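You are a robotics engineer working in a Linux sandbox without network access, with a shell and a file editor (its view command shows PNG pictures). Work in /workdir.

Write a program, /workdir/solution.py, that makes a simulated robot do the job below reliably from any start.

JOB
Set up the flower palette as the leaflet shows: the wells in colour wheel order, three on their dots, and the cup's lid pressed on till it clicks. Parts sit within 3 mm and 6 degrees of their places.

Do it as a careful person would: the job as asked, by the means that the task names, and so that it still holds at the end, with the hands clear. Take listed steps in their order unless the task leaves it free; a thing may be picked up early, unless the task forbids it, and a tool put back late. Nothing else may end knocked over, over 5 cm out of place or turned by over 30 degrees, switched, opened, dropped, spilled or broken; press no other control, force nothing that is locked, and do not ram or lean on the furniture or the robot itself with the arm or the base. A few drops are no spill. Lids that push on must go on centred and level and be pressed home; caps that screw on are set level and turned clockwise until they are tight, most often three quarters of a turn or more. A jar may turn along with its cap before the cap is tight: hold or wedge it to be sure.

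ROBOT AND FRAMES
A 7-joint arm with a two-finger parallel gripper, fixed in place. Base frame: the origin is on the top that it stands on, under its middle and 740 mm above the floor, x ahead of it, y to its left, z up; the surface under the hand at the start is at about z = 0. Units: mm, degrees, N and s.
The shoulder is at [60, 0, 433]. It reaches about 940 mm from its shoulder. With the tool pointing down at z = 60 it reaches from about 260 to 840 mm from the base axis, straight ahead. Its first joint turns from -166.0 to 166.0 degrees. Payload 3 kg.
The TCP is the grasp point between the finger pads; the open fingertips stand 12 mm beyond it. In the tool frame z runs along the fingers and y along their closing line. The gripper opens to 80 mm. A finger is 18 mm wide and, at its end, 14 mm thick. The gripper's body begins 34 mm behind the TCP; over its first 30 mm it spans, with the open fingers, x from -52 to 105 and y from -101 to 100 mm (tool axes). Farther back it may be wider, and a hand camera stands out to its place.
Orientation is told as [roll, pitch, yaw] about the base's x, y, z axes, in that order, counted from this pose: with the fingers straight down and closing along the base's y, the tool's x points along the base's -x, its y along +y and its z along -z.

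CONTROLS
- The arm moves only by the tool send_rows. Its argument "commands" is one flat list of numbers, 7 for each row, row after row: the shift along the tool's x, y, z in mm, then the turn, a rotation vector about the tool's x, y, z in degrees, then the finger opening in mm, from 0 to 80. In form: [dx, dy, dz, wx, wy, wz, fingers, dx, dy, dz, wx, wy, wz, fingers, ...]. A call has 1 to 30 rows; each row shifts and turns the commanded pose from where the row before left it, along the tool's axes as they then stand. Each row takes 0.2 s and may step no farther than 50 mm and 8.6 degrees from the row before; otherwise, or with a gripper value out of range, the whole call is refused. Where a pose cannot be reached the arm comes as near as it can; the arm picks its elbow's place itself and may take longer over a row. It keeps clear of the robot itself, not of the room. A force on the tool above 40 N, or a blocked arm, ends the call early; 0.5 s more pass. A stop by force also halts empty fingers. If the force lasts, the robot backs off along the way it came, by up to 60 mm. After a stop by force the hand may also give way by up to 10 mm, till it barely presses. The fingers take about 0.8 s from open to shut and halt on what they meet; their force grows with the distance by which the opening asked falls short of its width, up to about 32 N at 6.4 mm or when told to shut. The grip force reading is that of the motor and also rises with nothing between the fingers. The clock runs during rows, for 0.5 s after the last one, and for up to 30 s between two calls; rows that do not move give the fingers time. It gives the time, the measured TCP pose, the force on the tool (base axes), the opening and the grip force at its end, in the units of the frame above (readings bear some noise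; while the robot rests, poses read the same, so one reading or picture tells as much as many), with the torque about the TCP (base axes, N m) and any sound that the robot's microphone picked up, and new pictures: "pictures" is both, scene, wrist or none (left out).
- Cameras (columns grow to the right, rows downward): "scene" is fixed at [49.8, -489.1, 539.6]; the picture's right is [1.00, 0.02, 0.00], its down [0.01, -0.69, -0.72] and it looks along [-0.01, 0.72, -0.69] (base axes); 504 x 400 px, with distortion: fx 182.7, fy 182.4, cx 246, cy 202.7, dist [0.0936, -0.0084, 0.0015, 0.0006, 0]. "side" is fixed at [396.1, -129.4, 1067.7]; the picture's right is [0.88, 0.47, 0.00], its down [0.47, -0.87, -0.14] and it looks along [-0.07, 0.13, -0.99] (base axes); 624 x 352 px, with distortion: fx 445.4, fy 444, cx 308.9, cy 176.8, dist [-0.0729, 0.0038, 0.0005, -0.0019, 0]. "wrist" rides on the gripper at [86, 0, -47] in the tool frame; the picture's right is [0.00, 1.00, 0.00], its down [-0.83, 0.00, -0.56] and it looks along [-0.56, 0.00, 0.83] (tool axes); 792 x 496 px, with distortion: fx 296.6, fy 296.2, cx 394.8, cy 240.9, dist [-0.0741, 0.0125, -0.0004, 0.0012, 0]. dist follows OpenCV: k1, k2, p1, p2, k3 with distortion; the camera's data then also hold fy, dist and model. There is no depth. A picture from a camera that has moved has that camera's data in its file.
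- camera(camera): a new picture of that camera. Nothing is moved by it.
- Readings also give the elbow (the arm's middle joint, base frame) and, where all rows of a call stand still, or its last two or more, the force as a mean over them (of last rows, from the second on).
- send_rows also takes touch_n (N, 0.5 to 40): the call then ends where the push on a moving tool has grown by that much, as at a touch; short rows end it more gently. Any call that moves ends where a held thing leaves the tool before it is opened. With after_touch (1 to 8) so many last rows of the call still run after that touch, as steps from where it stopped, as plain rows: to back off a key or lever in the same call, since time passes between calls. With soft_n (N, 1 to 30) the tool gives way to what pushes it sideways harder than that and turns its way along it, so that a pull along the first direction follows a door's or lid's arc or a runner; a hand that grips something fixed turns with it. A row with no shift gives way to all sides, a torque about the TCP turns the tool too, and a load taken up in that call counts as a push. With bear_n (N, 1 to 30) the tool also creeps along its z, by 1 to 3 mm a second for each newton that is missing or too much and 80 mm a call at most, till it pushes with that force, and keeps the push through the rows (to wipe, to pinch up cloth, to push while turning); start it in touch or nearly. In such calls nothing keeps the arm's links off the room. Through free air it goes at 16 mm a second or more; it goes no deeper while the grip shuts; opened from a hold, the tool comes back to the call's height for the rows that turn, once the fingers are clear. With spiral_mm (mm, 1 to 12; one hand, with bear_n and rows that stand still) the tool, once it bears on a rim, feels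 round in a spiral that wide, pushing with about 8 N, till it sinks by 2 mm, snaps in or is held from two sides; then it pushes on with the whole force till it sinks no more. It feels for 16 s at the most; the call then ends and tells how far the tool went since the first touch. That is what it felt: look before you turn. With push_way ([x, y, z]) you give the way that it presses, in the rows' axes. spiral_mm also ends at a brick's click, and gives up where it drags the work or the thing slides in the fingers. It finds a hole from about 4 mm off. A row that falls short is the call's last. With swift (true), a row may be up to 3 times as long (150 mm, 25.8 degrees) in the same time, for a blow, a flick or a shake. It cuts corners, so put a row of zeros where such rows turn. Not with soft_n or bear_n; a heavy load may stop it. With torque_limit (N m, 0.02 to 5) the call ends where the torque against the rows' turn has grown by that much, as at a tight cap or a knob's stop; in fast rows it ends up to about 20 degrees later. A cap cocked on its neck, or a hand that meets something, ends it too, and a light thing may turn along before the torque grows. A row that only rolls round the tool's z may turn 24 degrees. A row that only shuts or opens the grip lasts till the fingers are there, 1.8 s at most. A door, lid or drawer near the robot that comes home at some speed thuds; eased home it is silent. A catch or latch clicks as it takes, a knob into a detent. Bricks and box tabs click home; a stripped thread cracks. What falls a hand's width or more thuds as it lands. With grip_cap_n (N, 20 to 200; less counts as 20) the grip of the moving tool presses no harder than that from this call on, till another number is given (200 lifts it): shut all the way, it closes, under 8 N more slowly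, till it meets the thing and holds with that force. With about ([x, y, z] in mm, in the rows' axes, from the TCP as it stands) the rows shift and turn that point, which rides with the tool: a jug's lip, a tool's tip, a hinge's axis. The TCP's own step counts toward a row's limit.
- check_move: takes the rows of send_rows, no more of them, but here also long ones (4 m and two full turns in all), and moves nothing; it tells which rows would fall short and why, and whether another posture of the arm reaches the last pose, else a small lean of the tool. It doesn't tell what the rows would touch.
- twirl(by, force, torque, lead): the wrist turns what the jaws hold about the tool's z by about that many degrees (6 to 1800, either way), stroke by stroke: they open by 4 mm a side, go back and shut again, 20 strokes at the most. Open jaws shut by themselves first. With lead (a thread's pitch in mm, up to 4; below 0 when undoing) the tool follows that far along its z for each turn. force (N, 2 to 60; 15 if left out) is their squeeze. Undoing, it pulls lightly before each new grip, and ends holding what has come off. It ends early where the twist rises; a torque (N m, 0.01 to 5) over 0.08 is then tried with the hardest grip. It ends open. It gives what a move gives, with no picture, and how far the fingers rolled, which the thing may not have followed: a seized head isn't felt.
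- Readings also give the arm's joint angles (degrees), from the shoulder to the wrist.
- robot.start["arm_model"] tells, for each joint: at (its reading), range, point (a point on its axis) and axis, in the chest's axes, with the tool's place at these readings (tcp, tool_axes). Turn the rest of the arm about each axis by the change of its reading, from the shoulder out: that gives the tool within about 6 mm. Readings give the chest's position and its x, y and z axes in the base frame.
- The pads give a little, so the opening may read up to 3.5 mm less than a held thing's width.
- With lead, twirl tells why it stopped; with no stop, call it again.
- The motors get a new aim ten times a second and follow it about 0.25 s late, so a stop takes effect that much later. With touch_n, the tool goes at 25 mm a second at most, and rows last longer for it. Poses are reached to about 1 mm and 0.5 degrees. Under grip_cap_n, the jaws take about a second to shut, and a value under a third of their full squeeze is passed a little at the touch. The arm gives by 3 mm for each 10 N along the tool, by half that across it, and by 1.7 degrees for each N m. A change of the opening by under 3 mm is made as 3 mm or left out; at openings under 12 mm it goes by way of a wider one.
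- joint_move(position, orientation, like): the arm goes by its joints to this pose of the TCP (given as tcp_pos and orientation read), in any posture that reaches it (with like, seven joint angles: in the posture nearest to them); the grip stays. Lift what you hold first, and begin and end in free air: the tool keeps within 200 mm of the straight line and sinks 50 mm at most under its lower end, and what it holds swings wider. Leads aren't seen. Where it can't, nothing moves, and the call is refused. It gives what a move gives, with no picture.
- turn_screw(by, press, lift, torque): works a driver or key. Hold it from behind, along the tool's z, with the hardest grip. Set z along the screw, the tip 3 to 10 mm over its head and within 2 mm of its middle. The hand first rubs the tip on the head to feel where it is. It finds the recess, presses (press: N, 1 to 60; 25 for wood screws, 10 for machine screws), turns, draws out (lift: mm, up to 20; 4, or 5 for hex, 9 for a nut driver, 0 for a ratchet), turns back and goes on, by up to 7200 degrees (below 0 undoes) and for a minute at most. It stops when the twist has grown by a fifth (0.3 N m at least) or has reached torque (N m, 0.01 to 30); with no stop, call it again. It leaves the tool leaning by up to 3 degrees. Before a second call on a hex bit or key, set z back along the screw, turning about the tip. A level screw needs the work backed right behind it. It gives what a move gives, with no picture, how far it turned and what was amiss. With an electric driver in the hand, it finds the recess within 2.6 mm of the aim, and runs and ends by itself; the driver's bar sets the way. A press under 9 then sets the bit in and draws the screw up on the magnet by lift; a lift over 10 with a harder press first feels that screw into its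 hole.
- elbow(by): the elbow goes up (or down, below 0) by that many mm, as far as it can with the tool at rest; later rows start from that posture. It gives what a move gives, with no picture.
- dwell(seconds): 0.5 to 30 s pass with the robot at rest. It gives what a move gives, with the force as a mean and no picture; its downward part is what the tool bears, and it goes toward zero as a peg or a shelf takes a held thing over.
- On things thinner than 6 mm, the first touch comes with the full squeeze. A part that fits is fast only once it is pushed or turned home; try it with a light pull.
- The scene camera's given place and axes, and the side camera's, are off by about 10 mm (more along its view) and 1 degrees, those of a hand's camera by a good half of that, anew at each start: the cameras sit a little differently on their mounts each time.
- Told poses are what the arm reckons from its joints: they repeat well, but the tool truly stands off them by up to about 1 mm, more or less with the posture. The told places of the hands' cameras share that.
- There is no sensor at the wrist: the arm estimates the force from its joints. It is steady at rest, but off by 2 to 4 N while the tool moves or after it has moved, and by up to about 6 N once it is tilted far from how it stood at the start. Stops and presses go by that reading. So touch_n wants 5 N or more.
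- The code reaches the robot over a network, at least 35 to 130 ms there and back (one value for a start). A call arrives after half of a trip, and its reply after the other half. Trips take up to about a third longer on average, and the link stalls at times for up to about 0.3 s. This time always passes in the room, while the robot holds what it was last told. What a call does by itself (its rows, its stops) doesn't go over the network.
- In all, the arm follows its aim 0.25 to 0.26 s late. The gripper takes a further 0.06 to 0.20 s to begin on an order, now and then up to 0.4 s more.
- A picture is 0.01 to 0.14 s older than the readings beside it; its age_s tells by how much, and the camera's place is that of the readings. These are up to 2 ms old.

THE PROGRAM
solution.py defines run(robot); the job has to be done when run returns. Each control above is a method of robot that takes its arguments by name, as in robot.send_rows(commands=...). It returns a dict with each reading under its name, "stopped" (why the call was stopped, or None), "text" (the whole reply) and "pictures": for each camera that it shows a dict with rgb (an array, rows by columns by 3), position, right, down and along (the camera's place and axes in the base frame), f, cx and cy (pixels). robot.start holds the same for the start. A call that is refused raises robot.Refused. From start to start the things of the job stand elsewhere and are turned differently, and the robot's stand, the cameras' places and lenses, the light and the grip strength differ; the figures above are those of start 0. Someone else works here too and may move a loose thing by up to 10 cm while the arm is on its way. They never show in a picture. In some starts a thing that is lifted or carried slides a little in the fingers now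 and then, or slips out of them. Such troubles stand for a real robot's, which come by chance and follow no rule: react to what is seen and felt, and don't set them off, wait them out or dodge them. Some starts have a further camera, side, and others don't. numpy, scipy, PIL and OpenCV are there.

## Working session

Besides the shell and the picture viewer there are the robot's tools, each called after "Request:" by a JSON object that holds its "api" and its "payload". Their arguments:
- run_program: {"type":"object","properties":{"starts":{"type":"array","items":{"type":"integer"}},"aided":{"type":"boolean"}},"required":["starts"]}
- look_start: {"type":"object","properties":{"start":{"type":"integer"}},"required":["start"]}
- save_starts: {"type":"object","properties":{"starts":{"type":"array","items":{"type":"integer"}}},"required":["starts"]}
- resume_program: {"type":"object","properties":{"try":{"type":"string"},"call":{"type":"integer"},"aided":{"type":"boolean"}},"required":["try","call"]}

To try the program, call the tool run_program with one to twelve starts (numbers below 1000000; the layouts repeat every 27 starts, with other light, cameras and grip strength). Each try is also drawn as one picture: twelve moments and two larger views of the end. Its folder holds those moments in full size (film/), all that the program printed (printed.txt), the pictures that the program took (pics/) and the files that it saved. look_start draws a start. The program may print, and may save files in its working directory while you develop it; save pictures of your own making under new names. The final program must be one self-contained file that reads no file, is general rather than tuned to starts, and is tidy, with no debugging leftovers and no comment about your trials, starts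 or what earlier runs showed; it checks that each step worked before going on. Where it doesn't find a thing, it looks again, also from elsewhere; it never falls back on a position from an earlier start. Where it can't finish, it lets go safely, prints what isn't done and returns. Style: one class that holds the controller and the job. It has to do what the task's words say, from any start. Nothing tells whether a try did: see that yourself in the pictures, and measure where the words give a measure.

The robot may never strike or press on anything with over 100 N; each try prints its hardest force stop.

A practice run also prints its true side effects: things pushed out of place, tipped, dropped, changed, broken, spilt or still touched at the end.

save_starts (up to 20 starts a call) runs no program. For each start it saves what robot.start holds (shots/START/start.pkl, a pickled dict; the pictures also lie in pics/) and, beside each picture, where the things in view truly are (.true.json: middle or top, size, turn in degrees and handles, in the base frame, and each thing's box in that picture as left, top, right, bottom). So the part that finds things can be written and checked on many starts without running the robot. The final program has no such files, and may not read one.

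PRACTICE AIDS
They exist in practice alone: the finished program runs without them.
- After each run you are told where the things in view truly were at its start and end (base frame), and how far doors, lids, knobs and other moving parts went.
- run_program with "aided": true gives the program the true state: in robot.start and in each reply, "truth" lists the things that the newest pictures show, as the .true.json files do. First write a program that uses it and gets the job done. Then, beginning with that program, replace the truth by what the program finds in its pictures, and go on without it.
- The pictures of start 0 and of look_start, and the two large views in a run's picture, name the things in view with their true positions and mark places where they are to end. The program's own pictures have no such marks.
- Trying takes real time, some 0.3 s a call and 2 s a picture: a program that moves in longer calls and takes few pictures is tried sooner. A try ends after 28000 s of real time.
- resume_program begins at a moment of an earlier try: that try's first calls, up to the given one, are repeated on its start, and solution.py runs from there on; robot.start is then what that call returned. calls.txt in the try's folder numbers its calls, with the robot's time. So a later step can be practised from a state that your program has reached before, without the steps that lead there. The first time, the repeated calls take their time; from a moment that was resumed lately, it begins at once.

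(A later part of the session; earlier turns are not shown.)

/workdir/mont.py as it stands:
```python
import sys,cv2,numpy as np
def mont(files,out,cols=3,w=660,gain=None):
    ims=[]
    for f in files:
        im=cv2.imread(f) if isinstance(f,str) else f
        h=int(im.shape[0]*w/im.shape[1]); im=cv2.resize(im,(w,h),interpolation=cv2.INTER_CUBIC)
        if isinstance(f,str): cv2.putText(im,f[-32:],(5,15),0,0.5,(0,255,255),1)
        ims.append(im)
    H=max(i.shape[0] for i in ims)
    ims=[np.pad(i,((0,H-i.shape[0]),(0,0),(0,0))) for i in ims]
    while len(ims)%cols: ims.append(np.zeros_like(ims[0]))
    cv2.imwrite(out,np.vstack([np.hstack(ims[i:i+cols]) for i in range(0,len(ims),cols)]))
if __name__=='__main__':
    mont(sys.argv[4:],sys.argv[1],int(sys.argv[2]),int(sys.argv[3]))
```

Request:
{"api": "run_program", "payload": {"starts": [35], "aided": true}}

```text
start 35: the program ran to its end; ended at 58 s after 53 calls; force stops 0; side effects: none; picture: runs/007_start35/film.png
truly, at the start (base frame, mm): palette base middle [295.0, 25.0, 10.0], turned -93.0 degrees; yellow well middle [300.0, 312.0, 14.0], turned -104.0 degrees; amber well middle [191.0, -286.0, 14.0], turned -104.0 degrees; orange well middle [214.0, 254.0, 14.0], turned 175.0 degrees; red well middle [383.0, 235.0, 14.0], turned -93.0 degrees; rose well middle [302.0, 386.0, 14.0], turned -81.0 degrees; plum well middle [388.0, 383.0, 14.0], turned -94.0 degrees; violet well middle [173.0, -357.0, 14.0], turned -94.0 degrees; ultramarine well middle [216.0, 389.0, 14.0], turned -95.0 degrees; sky blue well middle [297.0, 238.0, 14.0], turned -83.0 degrees; teal well middle [210.0, -214.0, 14.0], turned -108.0 degrees; lime well middle [386.0, 309.0, 14.0],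 turned -97.0 degrees; round mixing dish middle [331.0, -268.0, 17.0], turned 76.0 degrees; dipper cup middle [263.0, -372.0, 27.0], turned 76.0 degrees; dipper lid middle [344.0, -393.0, 17.0], turned 76.0 degrees; petal well tray middle [300.0, 312.0, 7.0], turned -92.0 degrees
truly, at the end (base frame, mm): palette base middle [285.0, 13.0, 10.0], turned -93.0 degrees; yellow well middle [269.0, 309.0, 14.0], turned -102.0 degrees; amber well middle [191.0, -286.0, 14.0], turned -104.0 degrees; orange well middle [185.0, 248.0, 14.0], turned 177.0 degrees; red well middle [355.0, 235.0, 14.0], turned -91.0 degrees; rose well middle [269.0, 383.0, 14.0], turned -79.0 degrees; plum well middle [355.0, 383.0, 14.0], turned -92.0 degrees; violet well middle [173.0, -357.0, 14.0], turned -94.0 degrees; ultramarine well middle [183.0, 383.0, 14.0], turned -93.0 degrees; sky blue well middle [269.0, 235.0, 14.0], turned -81.0 degrees; teal well middle [210.0, -214.0, 14.0], turned -108.0 degrees; lime well middle [355.0, 309.0, 14.0], turned -95.0 degrees; round mixing dish middle [331.0, -268.0, 17.0], turned 76.0 degrees; dipper cup middle [263.0, -372.0, 27.0], turned 76.0 degrees; dipper lid middle [344.0, -393.0, 17.0], turned 76.0 degrees; petal well tray middle [268.0, 309.0, 7.0], turned -90.0 degrees
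 [0.0, 0.0, 0.2] F [1.2, -1.2, -0.2] w 0.0 18.8 q [48, 46, -4, 127, 20, 8, 26] 
RAW [1.5, 0, 0, 0, 0, 0, 0] t 41.2 [436.0, 330.1, 18.1] [0.0, 0.0, 0.2] F [2.8, -0.4, -1.1] w 0.0 18.6 q [48, 46, -4, 127, 20, 8, 26] 
RAW [1.5, 0, 0, 0, 0, 0, 0] t 42.2 [433.8, 330.2, 18.4] [0.0, 0.0, 0.2] F [3.4, -1.9, 2.1] w 0.0 18.8 q [49, 46, -4, 127, 20, 8, 26] 
RAW [1.5, 0, 0, 0, 0, 0, 0] t 43.1 [431.9, 329.3, 18.1] [0.0, 0.0, 0.2] F [1.6, -0.8, -0.1] w 0.0 18.9 q [49, 46, -4, 127, 20, 8, 26] 
RAW [1.5, 0, 0, 0, 0, 0, 0] t 44.1 [430.7, 330.1, 18.4] [0.0, 0.0, 0.2] F [1.8, -0.1, -0.1] w 0.0 18.6 q [49, 45, -4, 128, 20, 8, 26] 
RAW [1.5, 0, 0, 0, 0, 0, 0] t 45.1 [429.9, 330.1, 18.3] [0.0, -0.1, 0.2] F [2.3, -0.2, 0.7] w 0.0 19.0 q [49, 45, -4, 128, 20, 7, 26] 
RAW [1.5, 0, 0, 0, 0, 0, 0] t 46.1 [427.0, 330.3, 17.9] [0.0, 0.0, 0.2] F [0.9, 1.5, -1.6] w 0.0 18.8 q [49, 45, -4, 128, 20, 7, 26] 
RAW [1.5, 0, 0, 0, 0, 0, 0] t 47.0 [426.9, 329.9, 18.0] [0.0, 0.0, 0.1] F [2.1, 0.5, -1.6] w 0.0 18.2 q [49, 45, -4, 128, 20, 7, 26] 
RAW [1.5, 0, 0, 0, 0, 0, 0] t 48.0 [425.5, 329.6, 18.4] [0.0, 0.0, 0.1] F [2.7, -0.1, 0.0] w 0.0 18.7 q [49, 45, -4, 128, 20, 7, 26] 
RAW [1.5, 0, 0, 0, 0, 0, 0] t 49.0 [423.4, 329.8, 18.2] [0.0, 0.0, 0.1] F [2.5, 0.3, 0.2] w 0.0 18.6 q [49, 45, -3, 128, 20, 7, 26] 
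RAW [1.5, 0, 0, 0, 0, 0, 0] t 50.0 [422.1, 330.0, 18.3] [0.0, 0.0, 0.1] F [2.5, 0.5, 0.3] w 0.0 19.4 q [49, 45, -3, 129, 20, 7, 27] 
RAW [1.5, 0, 0, 0, 0, 0, 0] t 51.0 [420.9, 329.8, 17.9] [0.0, 0.0, 0.1] F [3.2, 0.0, 0.3] w 0.0 19.0 q [49, 45, -3, 129, 20, 6, 27] 
RAW [1.5, 0, 0, 0, 0, 0, 0] t 51.9 [418.3, 329.5, 17.9] [-0.1, 0.0, 0.1] F [3.3, -0.1, 0.1] w 0.0 18.5 q [49, 45, -3, 129, 20, 6, 27] 
RAW [1.5, 0, 0, 0, 0, 0, 0] t 52.9 [417.8, 329.6, 18.0] [-0.1, 0.0, 0.1] F [3.7, -0.5, 0.5] w 0.0 19.0 q [50, 45, -3, 129, 20, 6, 27] 
RAW [1.5, 0, 0, 0, 0, 0, 0] t 53.9 [416.7, 329.9, 18.2] [-0.1, 0.0, 0.1] F [3.1, -0.7, 1.0] w 0.0 18.4 q [50, 45, -3, 129, 21, 6, 27] 
RAW [1.5, 0, 0, 0, 0, 0, 0] t 54.9 [414.8, 329.9, 17.9] [0.0, 0.0, 0.1] F [2.6, 0.1, -0.3] w 0.0 18.9 q [50, 45, -3, 130, 21, 6, 27] 
RAW [1.5, 0, 0, 0, 0, 0, 0] t 55.8 [412.4, 330.1, 17.9] [0.0, 0.0, 0.2] F [2.5, 0.4, -0.2] w 0.0 18.5 q [50, 45, -3, 130, 21, 6, 27] 
RAW [-10, 0, 0, 0, 0, 0, 0] t 56.6 [421.8, 330.1, 17.6] [-0.1, 0.1, 0.3] F [-0.9, -0.9, -0.2] w 0.0 19.1 q [49, 45, -3, 129, 20, 7, 26] 
RAW [0, 0, -40, 0, 0, 0, 0] t 57.6 [421.5, 330.2, 98.2] [0.1, 0.0, 0.2] F [0.3, 1.1, -0.6] w 0.0 18.5 q [54, 32, -8, 135, 18, 14, 29]
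```

```bash
cd /workdir; cut -c1-150 runs/007_start35/printed.txt | sed -n '3,27p'; python3 mont.py pics/m1.png 3 660 runs/006_start8/pics/0{23,25,36,37,38,42,43,45,49,53,54,60,62,63,66,67,81,83}_wrist.png
```

```text
GO [402.5 132.5  18. ] t 5.4 [402.1, 132.7, 19.0] [0.1, -0.1, 45.2] F [-0.1, -1.0, 0.2] w 0.0 18.8 q [21, 41, -1, 150, -3, -11, -22] 
RAW [1.5, 0, 0, 0, 0, 0, 0] t 6.4 [400.9, 132.5, 19.1] [0.1, -0.1, 45.2] F [0.3, -0.5, -0.2] w 0.0 18.9 q [21, 41, -1, 150, -3, -11, -22] 
RAW [1.5, 0, 0, 0, 0, 0, 0] t 7.3 [400.4, 130.6, 19.1] [0.1, -0.1, 45.2] F [-0.9, -1.1, -0.5] w 0.0 18.6 q [21, 41, -1, 150, -3, -11, -22] 
RAW [1.5, 0, 0, 0, 0, 0, 0] t 8.3 [399.2, 130.1, 18.9] [0.1, -0.1, 45.2] F [-0.1, -0.1, 0.4] w 0.0 18.6 q [21, 41, -1, 150, -3, -11, -22] 
RAW [1.5, 0, 0, 0, 0, 0, 0] t 9.3 [398.3, 128.7, 18.9] [0.1, -0.1, 45.2] F [0.1, -0.4, -0.7] w 0.0 18.6 q [21, 41, -1, 151, -3, -12, -22] 
RAW [1.5, 0, 0, 0, 0, 0, 0] t 10.3 [396.9, 127.3, 18.8] [0.1, -0.1, 45.2] F [-0.4, -0.5, -0.4] w 0.0 19.2 q [21, 41, -1, 151, -3, -12, -22] 
RAW [1.5, 0, 0, 0, 0, 0, 0] t 11.2 [396.1, 127.3, 18.8] [0.1, -0.1, 45.2] F [-0.1, -0.9, -0.3] w 0.0 18.9 q [21, 41, -1, 151, -3, -12, -22] 
RAW [1.5, 0, 0, 0, 0, 0, 0] t 12.2 [394.7, 125.9, 18.6] [0.1, -0.1, 45.2] F [-0.4, -0.8, 0.0] w 0.0 18.7 q [21, 41, -1, 151, -3, -12, -22] 
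RAW [1.5, 0, 0, 0, 0, 0, 0] t 13.2 [393.9, 124.7, 18.7] [0.1, -0.1, 45.2] F [0.1, -0.8, 0.4] w 0.0 19.0 q [21, 41, -1, 151, -3, -12, -22] 
RAW [1.5, 0, 0, 0, 0, 0, 0] t 14.2 [393.3, 123.6, 18.7] [0.1, -0.1, 45.2] F [0.3, -0.9, 0.1] w 0.0 18.3 q [20, 41, -1, 152, -3, -12, -22] 
RAW [1.5, 0, 0, 0, 0, 0, 0] t 15.2 [393.2, 123.6, 18.7] [0.0, -0.4, 45.2] F [3.9, 2.4, -1.0] w 0.0 19.0 q [20, 41, -1, 152, -3, -13, -22] 
RAW [1.5, 0, 0, 0, 0, 0, 0] t 16.1 [393.0, 123.4, 18.8] [-0.1, -0.5, 45.1] F [5.2, 3.3, -1.5] w 0.0 18.8 q [20, 41, -1, 152, -3, -13, -22] 
RAW [1.5, 0, 0, 0, 0, 0, 0] t 17.1 [391.3, 122.6, 19.2] [0.0, -0.5, 45.2] F [2.7, 5.1, -0.8] w 0.0 18.9 q [20, 41, -1, 152, -3, -13, -22] 
RAW [1.5, 0, 0, 0, 0, 0, 0] t 18.1 [390.5, 121.5, 19.2] [0.0, -0.5, 45.2] F [2.9, 5.1, -1.4] w 0.0 18.4 q [20, 41, -1, 152, -4, -14, -22] 
RAW [1.5, 0, 0, 0, 0, 0, 0] t 19.1 [389.0, 120.0, 19.3] [0.0, -0.5, 45.2] F [2.8, 5.0, -0.9] w 0.0 18.7 q [20, 41, -1, 153, -4, -14, -22] 
RAW [1.5, 0, 0, 0, 0, 0, 0] t 20.0 [388.1, 119.5, 19.7] [0.0, -0.5, 45.2] F [2.5, 5.1, 2.2] w 0.0 19.1 q [20, 41, -1, 153, -4, -14, -22] 
RAW [1.5, 0, 0, 0, 0, 0, 0] t 21.0 [387.7, 119.0, 19.6] [0.1, -0.6, 45.2] F [3.4, 6.0, 1.2] w 0.0 18.3 q [20, 41, -1, 153, -4, -14, -22] 
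RAW [1.5, 0, 0, 0, 0, 0, 0] t 22.0 [386.8, 117.8, 19.7] [0.0, -0.6, 45.2] F [4.7, 6.3, 0.6] w 0.0 18.6 q [20, 41, -1, 153, -4, -14, -22] 
RAW [1.5, 0, 0, 0, 0, 0, 0] t 23.0 [386.0, 117.0, 19.6] [0.0, -0.6, 45.1] F [4.3, 6.6, 0.7] w 0.0 18.5 q [20, 41, -1, 153, -4, -14, -22] 
RAW [1.5, 0, 0, 0, 0, 0, 0] t 23.9 [384.3, 115.6, 19.7] [0.0, -0.6, 45.1] F [4.2, 5.4, 0.3] w 0.0 18.9 q [20, 41, -1, 153, -4, -15, -22] 
RAW [1.5, 0, 0, 0, 0, 0, 0] t 24.9 [383.5, 114.5, 19.7] [0.0, -0.6, 45.1] F [4.3, 6.7, 0.4] w 0.0 18.8 q [20, 41, -1, 154, -4, -15, -23] 
RAW [1.5, 0, 0, 0, 0, 0, 0] t 25.9 [383.0, 113.3, 19.7] [0.0, -0.6, 45.1] F [4.8, 7.7, 0.5] w 0.0 18.7 q [20, 41, -1, 154, -4, -15, -23] 
RAW [1.5, 0, 0, 0, 0, 0, 0] t 26.9 [382.0, 112.1, 19.7] [0.0, -0.6, 45.1] F [5.0, 7.1, 0.5] w 0.0 18.7 q [19, 41, -1, 154, -4, -15, -23] 
RAW [-10, 0, 0, 0, 0, 0, 0] t 27.6 [385.7, 116.7, 19.0] [0.1, -0.1, 45.2] F [-0.1, -0.9, 0.0] w 0.0 18.7 q [20, 41, -1, 153, -4, -14, -22] 
[('palette base', [285.0, 13.0, 10.0], -93.0), ('palette leaflet', [560.0, 20.0, 133.0], -90.0)]
```

View /workdir/pics/m1.png

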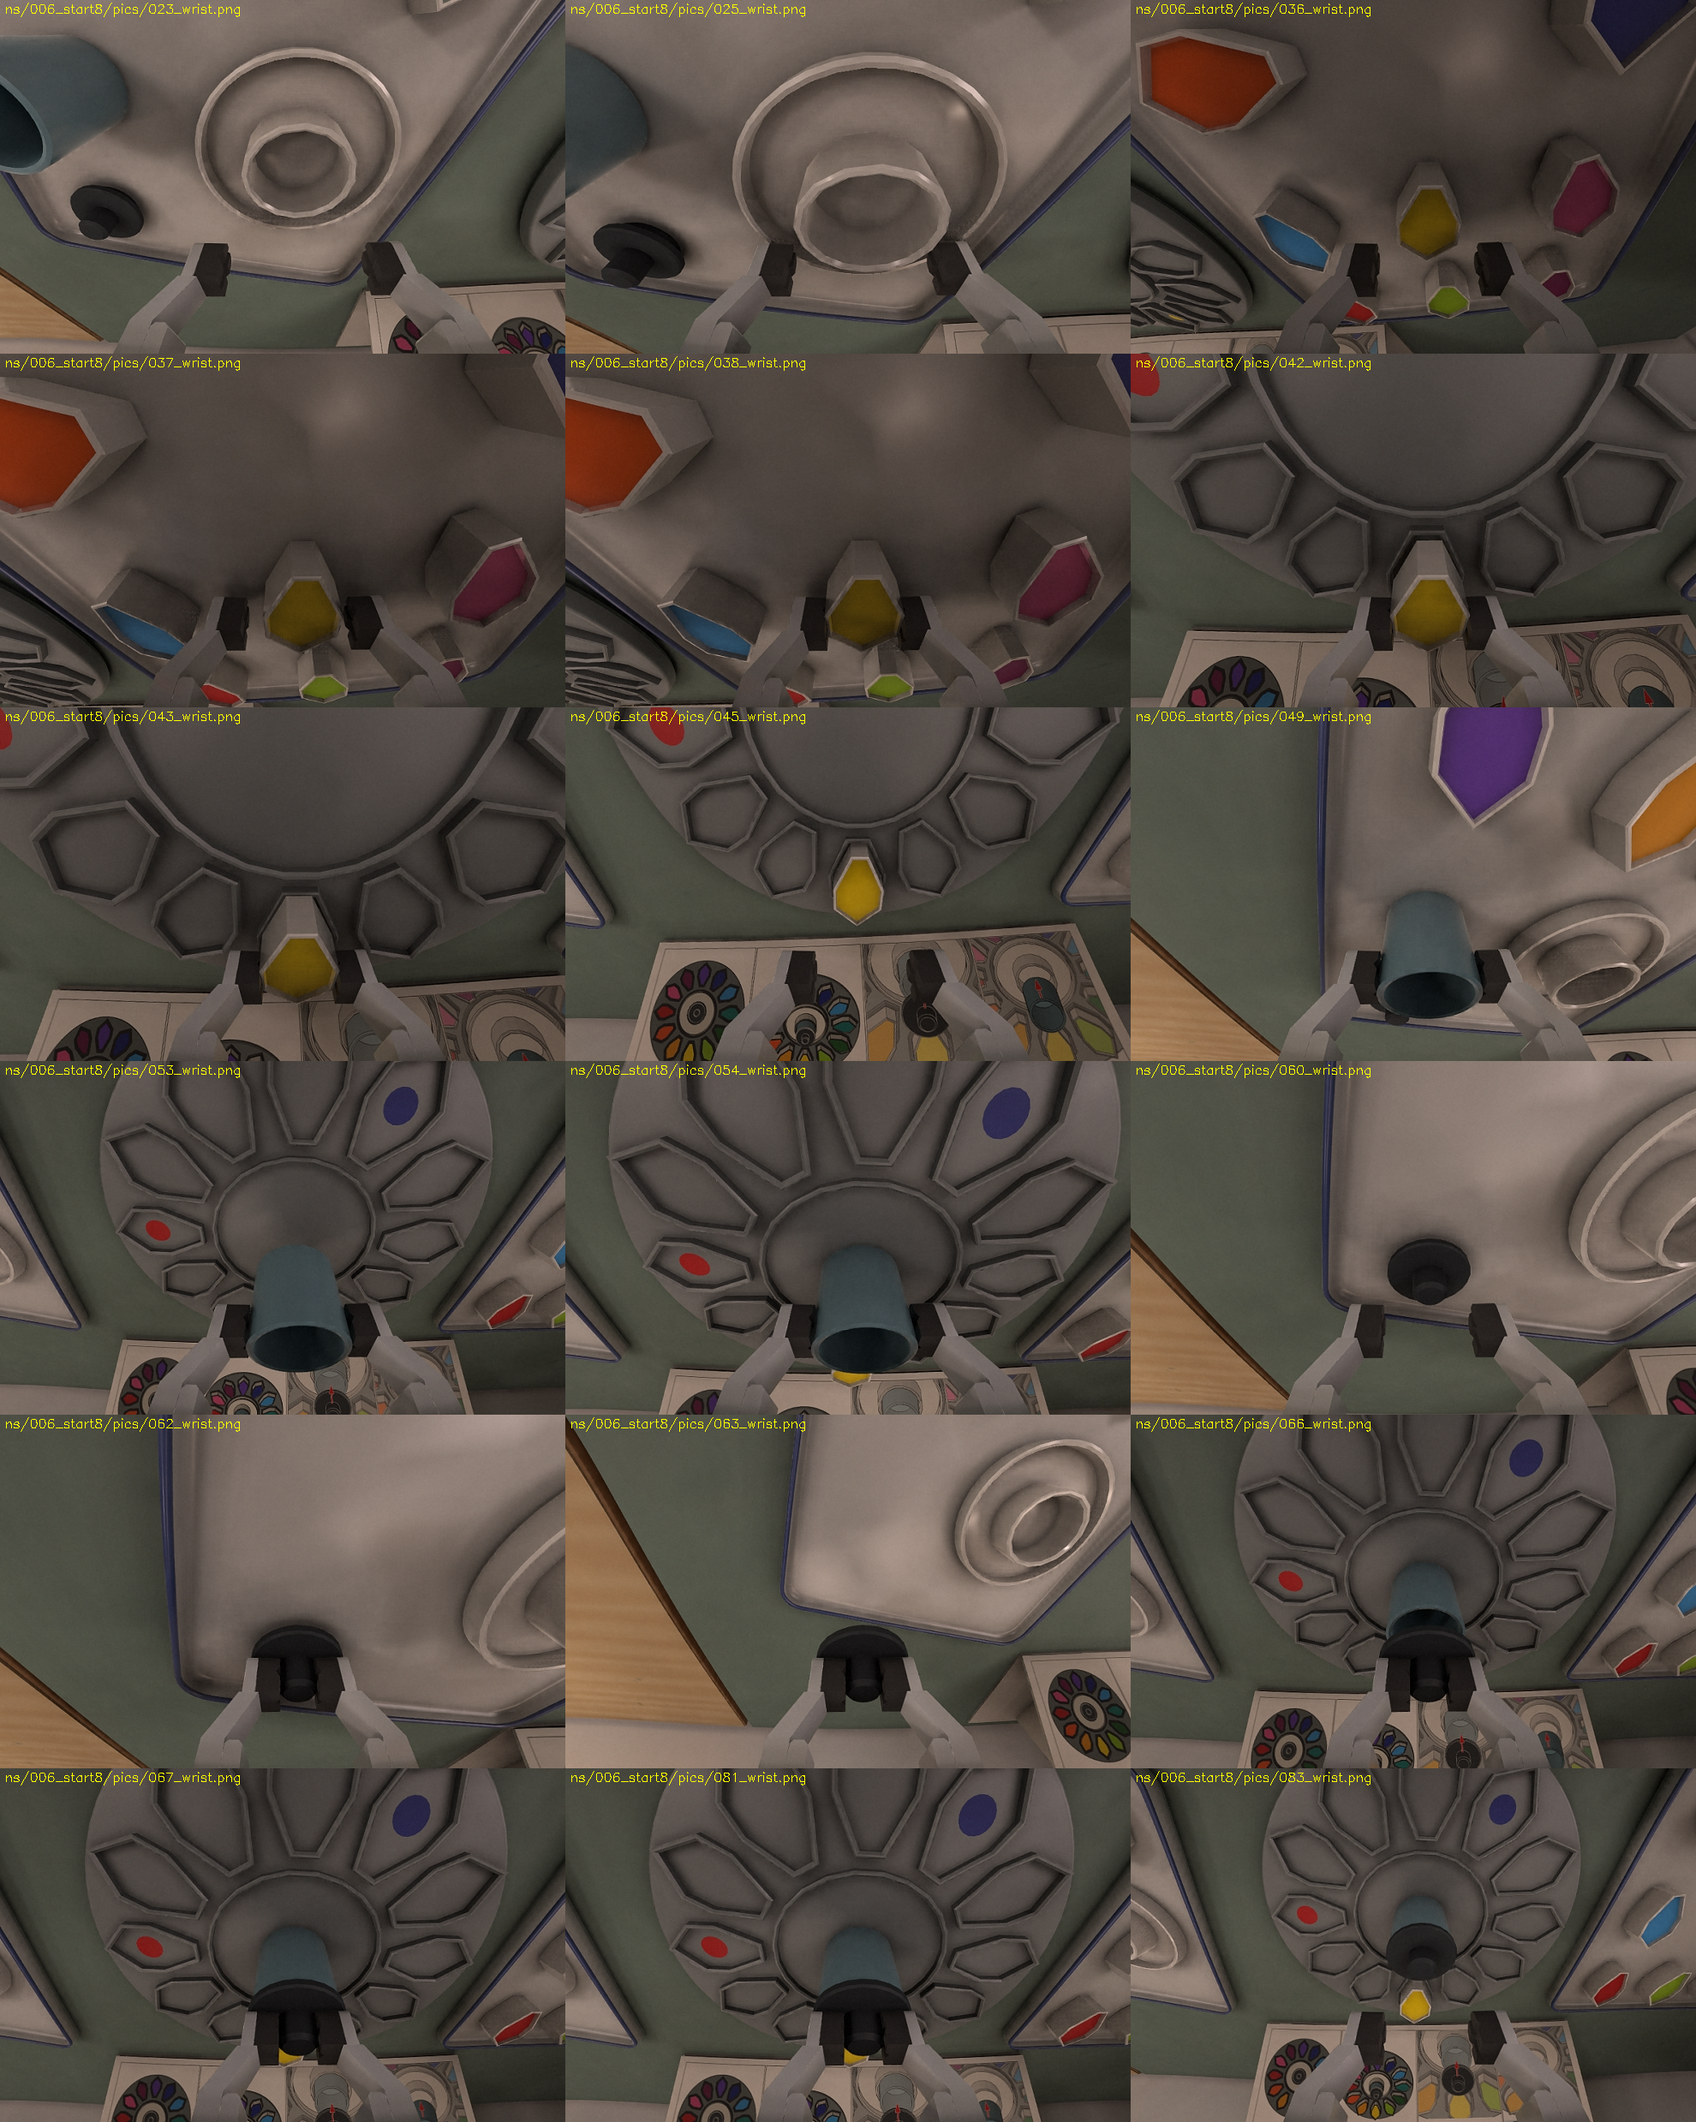

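```bash
cd /workdir
python3 - <<'E'
import pickle,json,glob
seen={}
for f in glob.glob('runs/*/log.pkl'):
    for l in pickle.load(open(f,'rb')):
        for t in l.get('truth',[]):
            if 'well' not in t['name'] or 'tray' in t['name']: seen.setdefault(t['name'],t)
for t in seen.values(): print(t)
E
python3 mont.py pics/m1.png 2 936 shots/{8,35,4,31}/pics/000_side.png
```

```text
{'name': 'palette base', 'centre': [295.0, 25.0, 10.0], 'size': [262.0, 262.0, 19.0], 'yaw': -93.0, 'tilt': 0, 'foot_top_z': [0.0, 19.0]}
{'name': 'round mixing dish', 'centre': [331.0, -268.0, 17.0], 'size': [104.0, 104.0, 26.0], 'yaw': 76.0, 'tilt': 0, 'foot_top_z': [4.0, 30.0]}
{'name': 'dipper cup', 'centre': [263.0, -372.0, 27.0], 'size': [44.0, 44.0, 46.0], 'yaw': 76.0, 'tilt': 0, 'foot_top_z': [4.0, 50.0]}
{'name': 'dipper lid', 'centre': [344.0, -393.0, 17.0], 'size': [47.0, 46.0, 25.0], 'yaw': 76.0, 'tilt': 0, 'foot_top_z': [4.0, 29.0]}
{'name': 'petal well tray', 'centre': [300.0, 312.0, 7.0], 'size': [250.0, 270.0, 14.0], 'yaw': -92.0, 'tilt': 0, 'foot_top_z': [0.0, 14.0]}
{'name': 'palette leaflet', 'centre': [560.0, 20.0, 133.0], 'size': [420.0, 193.0, 265.0], 'yaw': -90.0, 'tilt': 0, 'foot_top_z': [0.0, 265.0]}
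```

View /workdir/pics/m1.png

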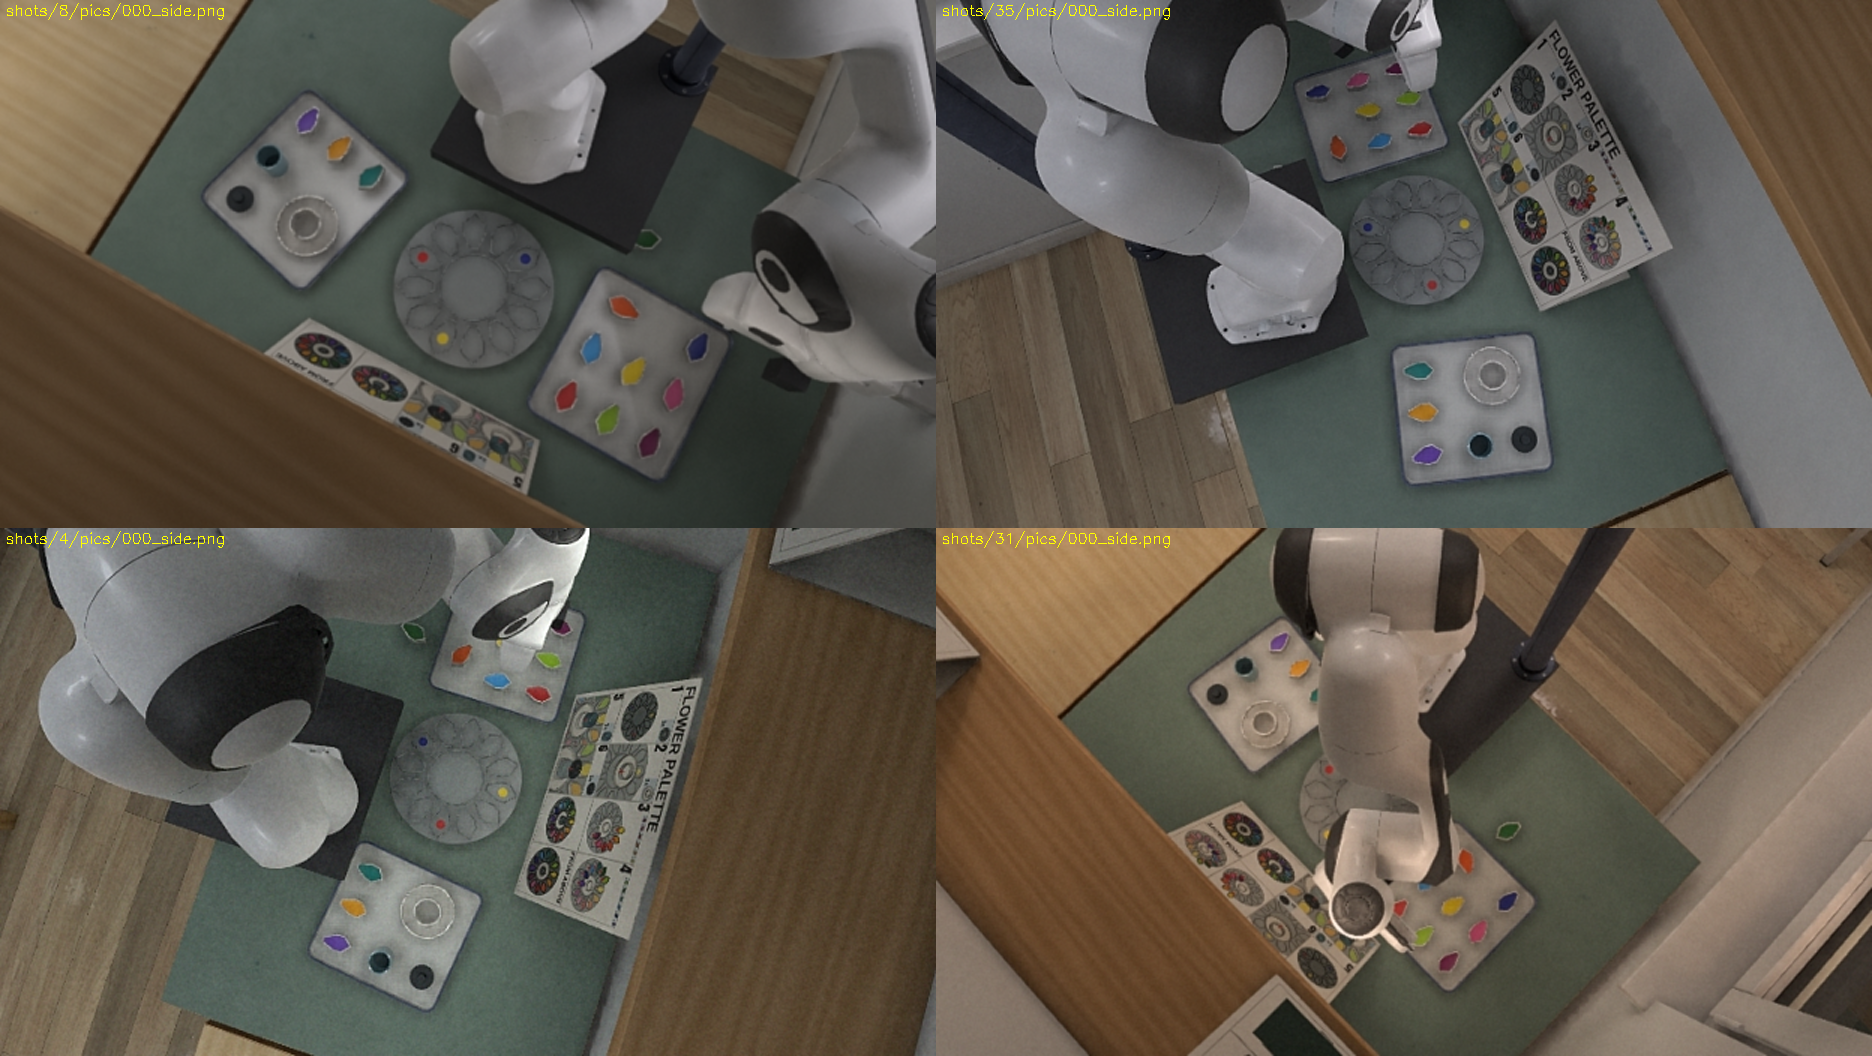

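```bash
cd /workdir; ls; cat geo.py; cat explore.py
```

```text
corr8.npy
explore.py
geo.py
mont.py
pics
runs
shots
solution.py
start0
t1.py
t2.py
t3.py
t4.py
import numpy as np, cv2, json, pickle
from scipy.spatial.transform import Rotation as Rot
from scipy.optimize import least_squares
class Cam:
    def __init__(s,p,corr=None):
        if isinstance(p,str):
            d=json.load(open(p+'.json')); d['rgb']=cv2.imread(p+'.png')[...,::-1].copy(); p=d
        s.rgb=p['rgb']; R=np.array([p['right'],p['down'],p['along']],float).T
        u,_,v=np.linalg.svd(R); s.R0=u@v; s.p0=np.array(p['position'],float)
        s.K=np.array([[p['f'],0,p['cx']],[0,p['fy'],p['cy']],[0,0,1]]); s.d=np.array(p['dist'],float)
        s.set(np.zeros(6) if corr is None else corr)
    def set(s,c):
        s.R=s.R0@Rot.from_rotvec(np.radians(c[3:6])).as_matrix(); s.p=s.p0+s.R0@c[:3]; return s
    def proj(s,P):
        q=(np.asarray(P,float)-s.p)@s.R; x=q[...,0]/q[...,2]; y=q[...,1]/q[...,2]; r=x*x+y*y
        k1,k2,p1,p2,k3=s.d; g=1+r*(k1+r*(k2+r*k3))
        return np.stack([s.K[0,0]*(x*g+2*p1*x*y+p2*(r+2*x*x))+s.K[0,2], s.K[1,1]*(y*g+p1*(r+2*y*y)+2*p2*x*y)+s.K[1,2]],-1)
    def ray(s,uv):
        uv=np.asarray(uv,float).reshape(-1,1,2)
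        q=cv2.undistortPointsIter(uv,s.K,s.d,None,None,(3,50,1e-8))[:,0]
        return np.c_[q,np.ones(len(q))]@s.R.T
    def plane(s,uv,z):
        r=s.ray(uv); return s.p+r*((z-s.p[2])/r[:,2:])
    def ortho(s,c,z,half,res,yaw=0):
        g=np.arange(-half,half+1e-6,res); X,Y=np.meshgrid(g,-g); a=np.radians(yaw)
        P=np.stack([c[0]+X*np.cos(a)-Y*np.sin(a),c[1]+X*np.sin(a)+Y*np.cos(a),np.full_like(X,z)],-1)
        uv=s.proj(P).astype(np.float32); return cv2.remap(s.rgb,uv[...,0],uv[...,1],cv2.INTER_CUBIC)
def tri(obs):
    A=np.zeros((3,3));b=np.zeros(3)
    for c,uv in obs:
        r=c.ray(uv)[0]; r/=np.linalg.norm(r); M=np.eye(3)-np.outer(r,r); A+=M;b+=M@c.p
    P=np.linalg.solve(A,b); return P,[np.round(c.proj(P)-uv,1) for c,uv in obs]
def save(n,im): cv2.imwrite('pics/'+n+'.png',np.ascontiguousarray(im[...,::-1]))
import numpy as np, pickle
from scipy.spatial.transform import Rotation as Rot
R0=np.diag([-1.,1,-1])
def rot(o): return Rot.from_euler('xyz',o,degrees=True).as_matrix()@R0
class A:
    def __init__(s,robot): s.r=robot; s.last=robot.start; s.grip=80; s.n=0; s.log=[]
    def pose(s): return np.array(s.last['tcp_pos'],float),rot(s.last['orientation'])
    def rows(s,p,R,step=40,ang=8):
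        p0,Ra=s.pose(); rv=Rot.from_matrix(Ra.T@R).as_rotvec()
        n=int(max(1,np.ceil(np.linalg.norm(p-p0)/step),np.ceil(np.degrees(np.linalg.norm(rv))/ang)))
        out=[];Rc=Ra
        for i in range(n):
            out+=list(Rc.T@(p-p0)/n)+list(np.degrees(rv/n))+[s.grip]; Rc=Rc@Rot.from_rotvec(rv/n).as_matrix()
        return [float(x) for x in out]
    def go(s,p,o,pics='none',**k):
        s.last=s.r.send_rows(commands=s.rows(np.array(p,float),rot(o) if np.ndim(o)==1 else o),pictures=pics,**k)
        s.show('GO %s'%np.round(p,1))
        s.log.append(s.last)
        return s.last
    def show(s,h):
        l=s.last; known=('t','tcp_pos','orientation','wrist_force','wrist_torque','grip_width','grasp_force','joint angles','elbow','joints allow','chest')
        print(h,'t',l['t'],l['tcp_pos'],l['orientation'],'F',l['wrist_force'],'w',l['grip_width'],l['grasp_force'],'q',np.round(l['joint angles']).astype(int).tolist(),[x for x in l['text'].split('\n') if not x.startswith(known)] or '')
    def raw(s,rows,pics='none',**k):
        s.last=s.r.send_rows(commands=[float(x) for r in rows for x in r],pictures=pics,**k); s.show('RAW %s'%(rows[0],)); s.log.append(s.last)
    def fing(s,w,pics='none',**k):
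        s.grip=w; s.raw([[0,0,0,0,0,0,w]],pics,**k)
    def save(s): pickle.dump(s.log,open('log.pkl','wb'))
```

View /workdir/start0/pics/000_scene.png

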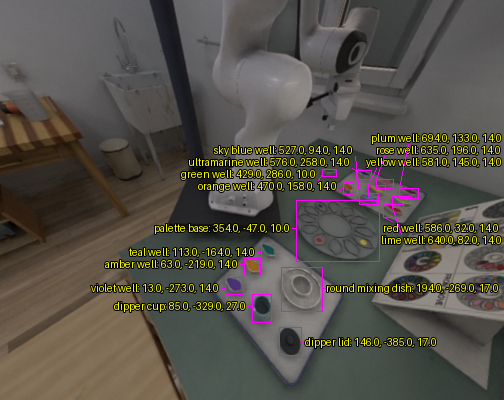

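View /workdir/start0/pics/000_side.png

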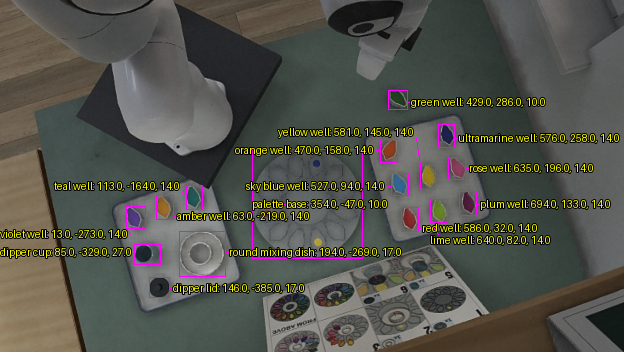

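View /workdir/start0/pics/000_wrist.png

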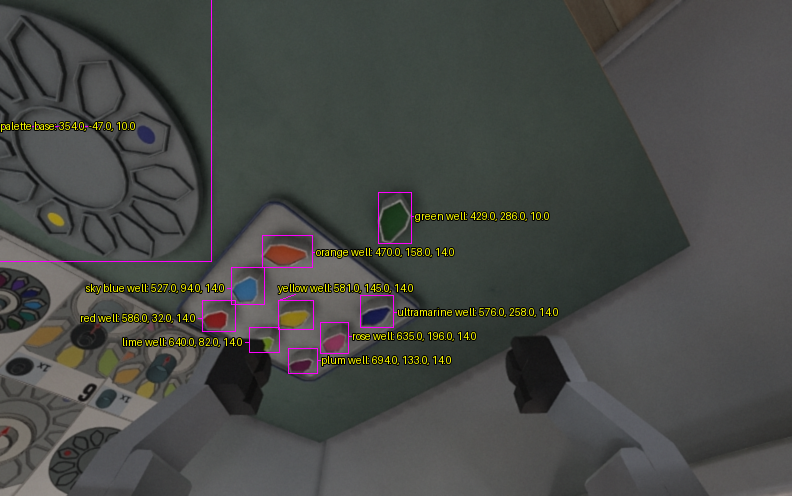

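```bash
cd /workdir; cat > lay.py <<'E'
import json,glob,numpy as np,pickle
def truth(n):
    T={}
    for f in glob.glob(f'shots/{n}/pics/*.true.json'):
        d=json.load(open(f))
        for t in (d if isinstance(d,list) else d.get('things',d)):
            T[t['name']]=t
    return T
if __name__=='__main__':
    print(json.dumps(json.load(open('shots/0/pics/000_side.true.json')))[:900])
    for n in range(40):
        T=truth(n); s=pickle.load(open(f'shots/{n}/start.pkl','rb'))
        f=lambda k:(tuple(int(x) for x in (T[k].get('middle') or T[k].get('top'))[:2])+(int(T[k].get('turn',T[k].get('yaw',0))),)) if k in T else None
        print(n,'side' in s['pictures'],'pal',f('palette base'),'teal',f('teal well'),'amb',f('amber well'),'vio',f('violet well'),'dish',f('round mixing dish'),'cup',f('dipper cup'),'tcp',np.round(s['tcp_pos']).astype(int).tolist())
E
python3 lay.py
```

```text
{"time_s": 0.0, "things": [{"name": "palette base", "centre": [354.0, -47.0, 10.0], "size": [262.0, 262.0, 19.0], "yaw": -136.0, "tilt": 0, "foot_top_z": [0.0, 19.0], "box": [252, 149, 362, 258]}, {"name": "yellow well", "centre": [581.0, 145.0, 14.0], "size": [32.0, 56.0, 20.0], "yaw": -149.0, "tilt": 0, "foot_top_z": [4.0, 24.0], "box": [420, 165, 435, 189]}, {"name": "amber well", "centre": [63.0, -219.0, 14.0], "size": [32.0, 56.0, 20.0], "yaw": -133.0, "tilt": 0, "foot_top_z": [4.0, 24.0], "box": [156, 195, 173, 219]}, {"name": "orange well", "centre": [470.0, 158.0, 14.0], "size": [32.0, 56.0, 20.0], "yaw": -177.0, "tilt": 0, "foot_top_z": [4.0, 24.0], "box": [380, 139, 397, 162]}, {"name": "red well", "centre": [586.0, 32.0, 14.0], "size": [32.0, 56.0, 20.0], "yaw": -138.0, "tilt": 0, "foot_top_z": [4.0, 24.0], "box": [401, 207, 418, 231]}, {"name": "rose well", "centre": [635.0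, Traceback (most recent call last):
  File "/workdir/lay.py", line 14, in <module>
    print(n,'side' in s['pictures'],'pal',f('palette base'),'teal',f('teal well'),'amb',f('amber well'),'vio',f('violet well'),'dish',f('round mixing dish'),'cup',f('dipper cup'),'tcp',np.round(s['tcp_pos']).astype(int).tolist())
                                          ~^^^^^^^^^^^^^^^^
  File "/workdir/lay.py", line 13, in <lambda>
    f=lambda k:(tuple(int(x) for x in (T[k].get('middle') or T[k].get('top'))[:2])+(int(T[k].get('turn',T[k].get('yaw',0))),)) if k in T else None
                                      ~~~~~~~~~~~~~~~~~~~~~~~~~~~~~~~~~~~~~~~^^^^
TypeError: 'NoneType' object is not subscriptable
```

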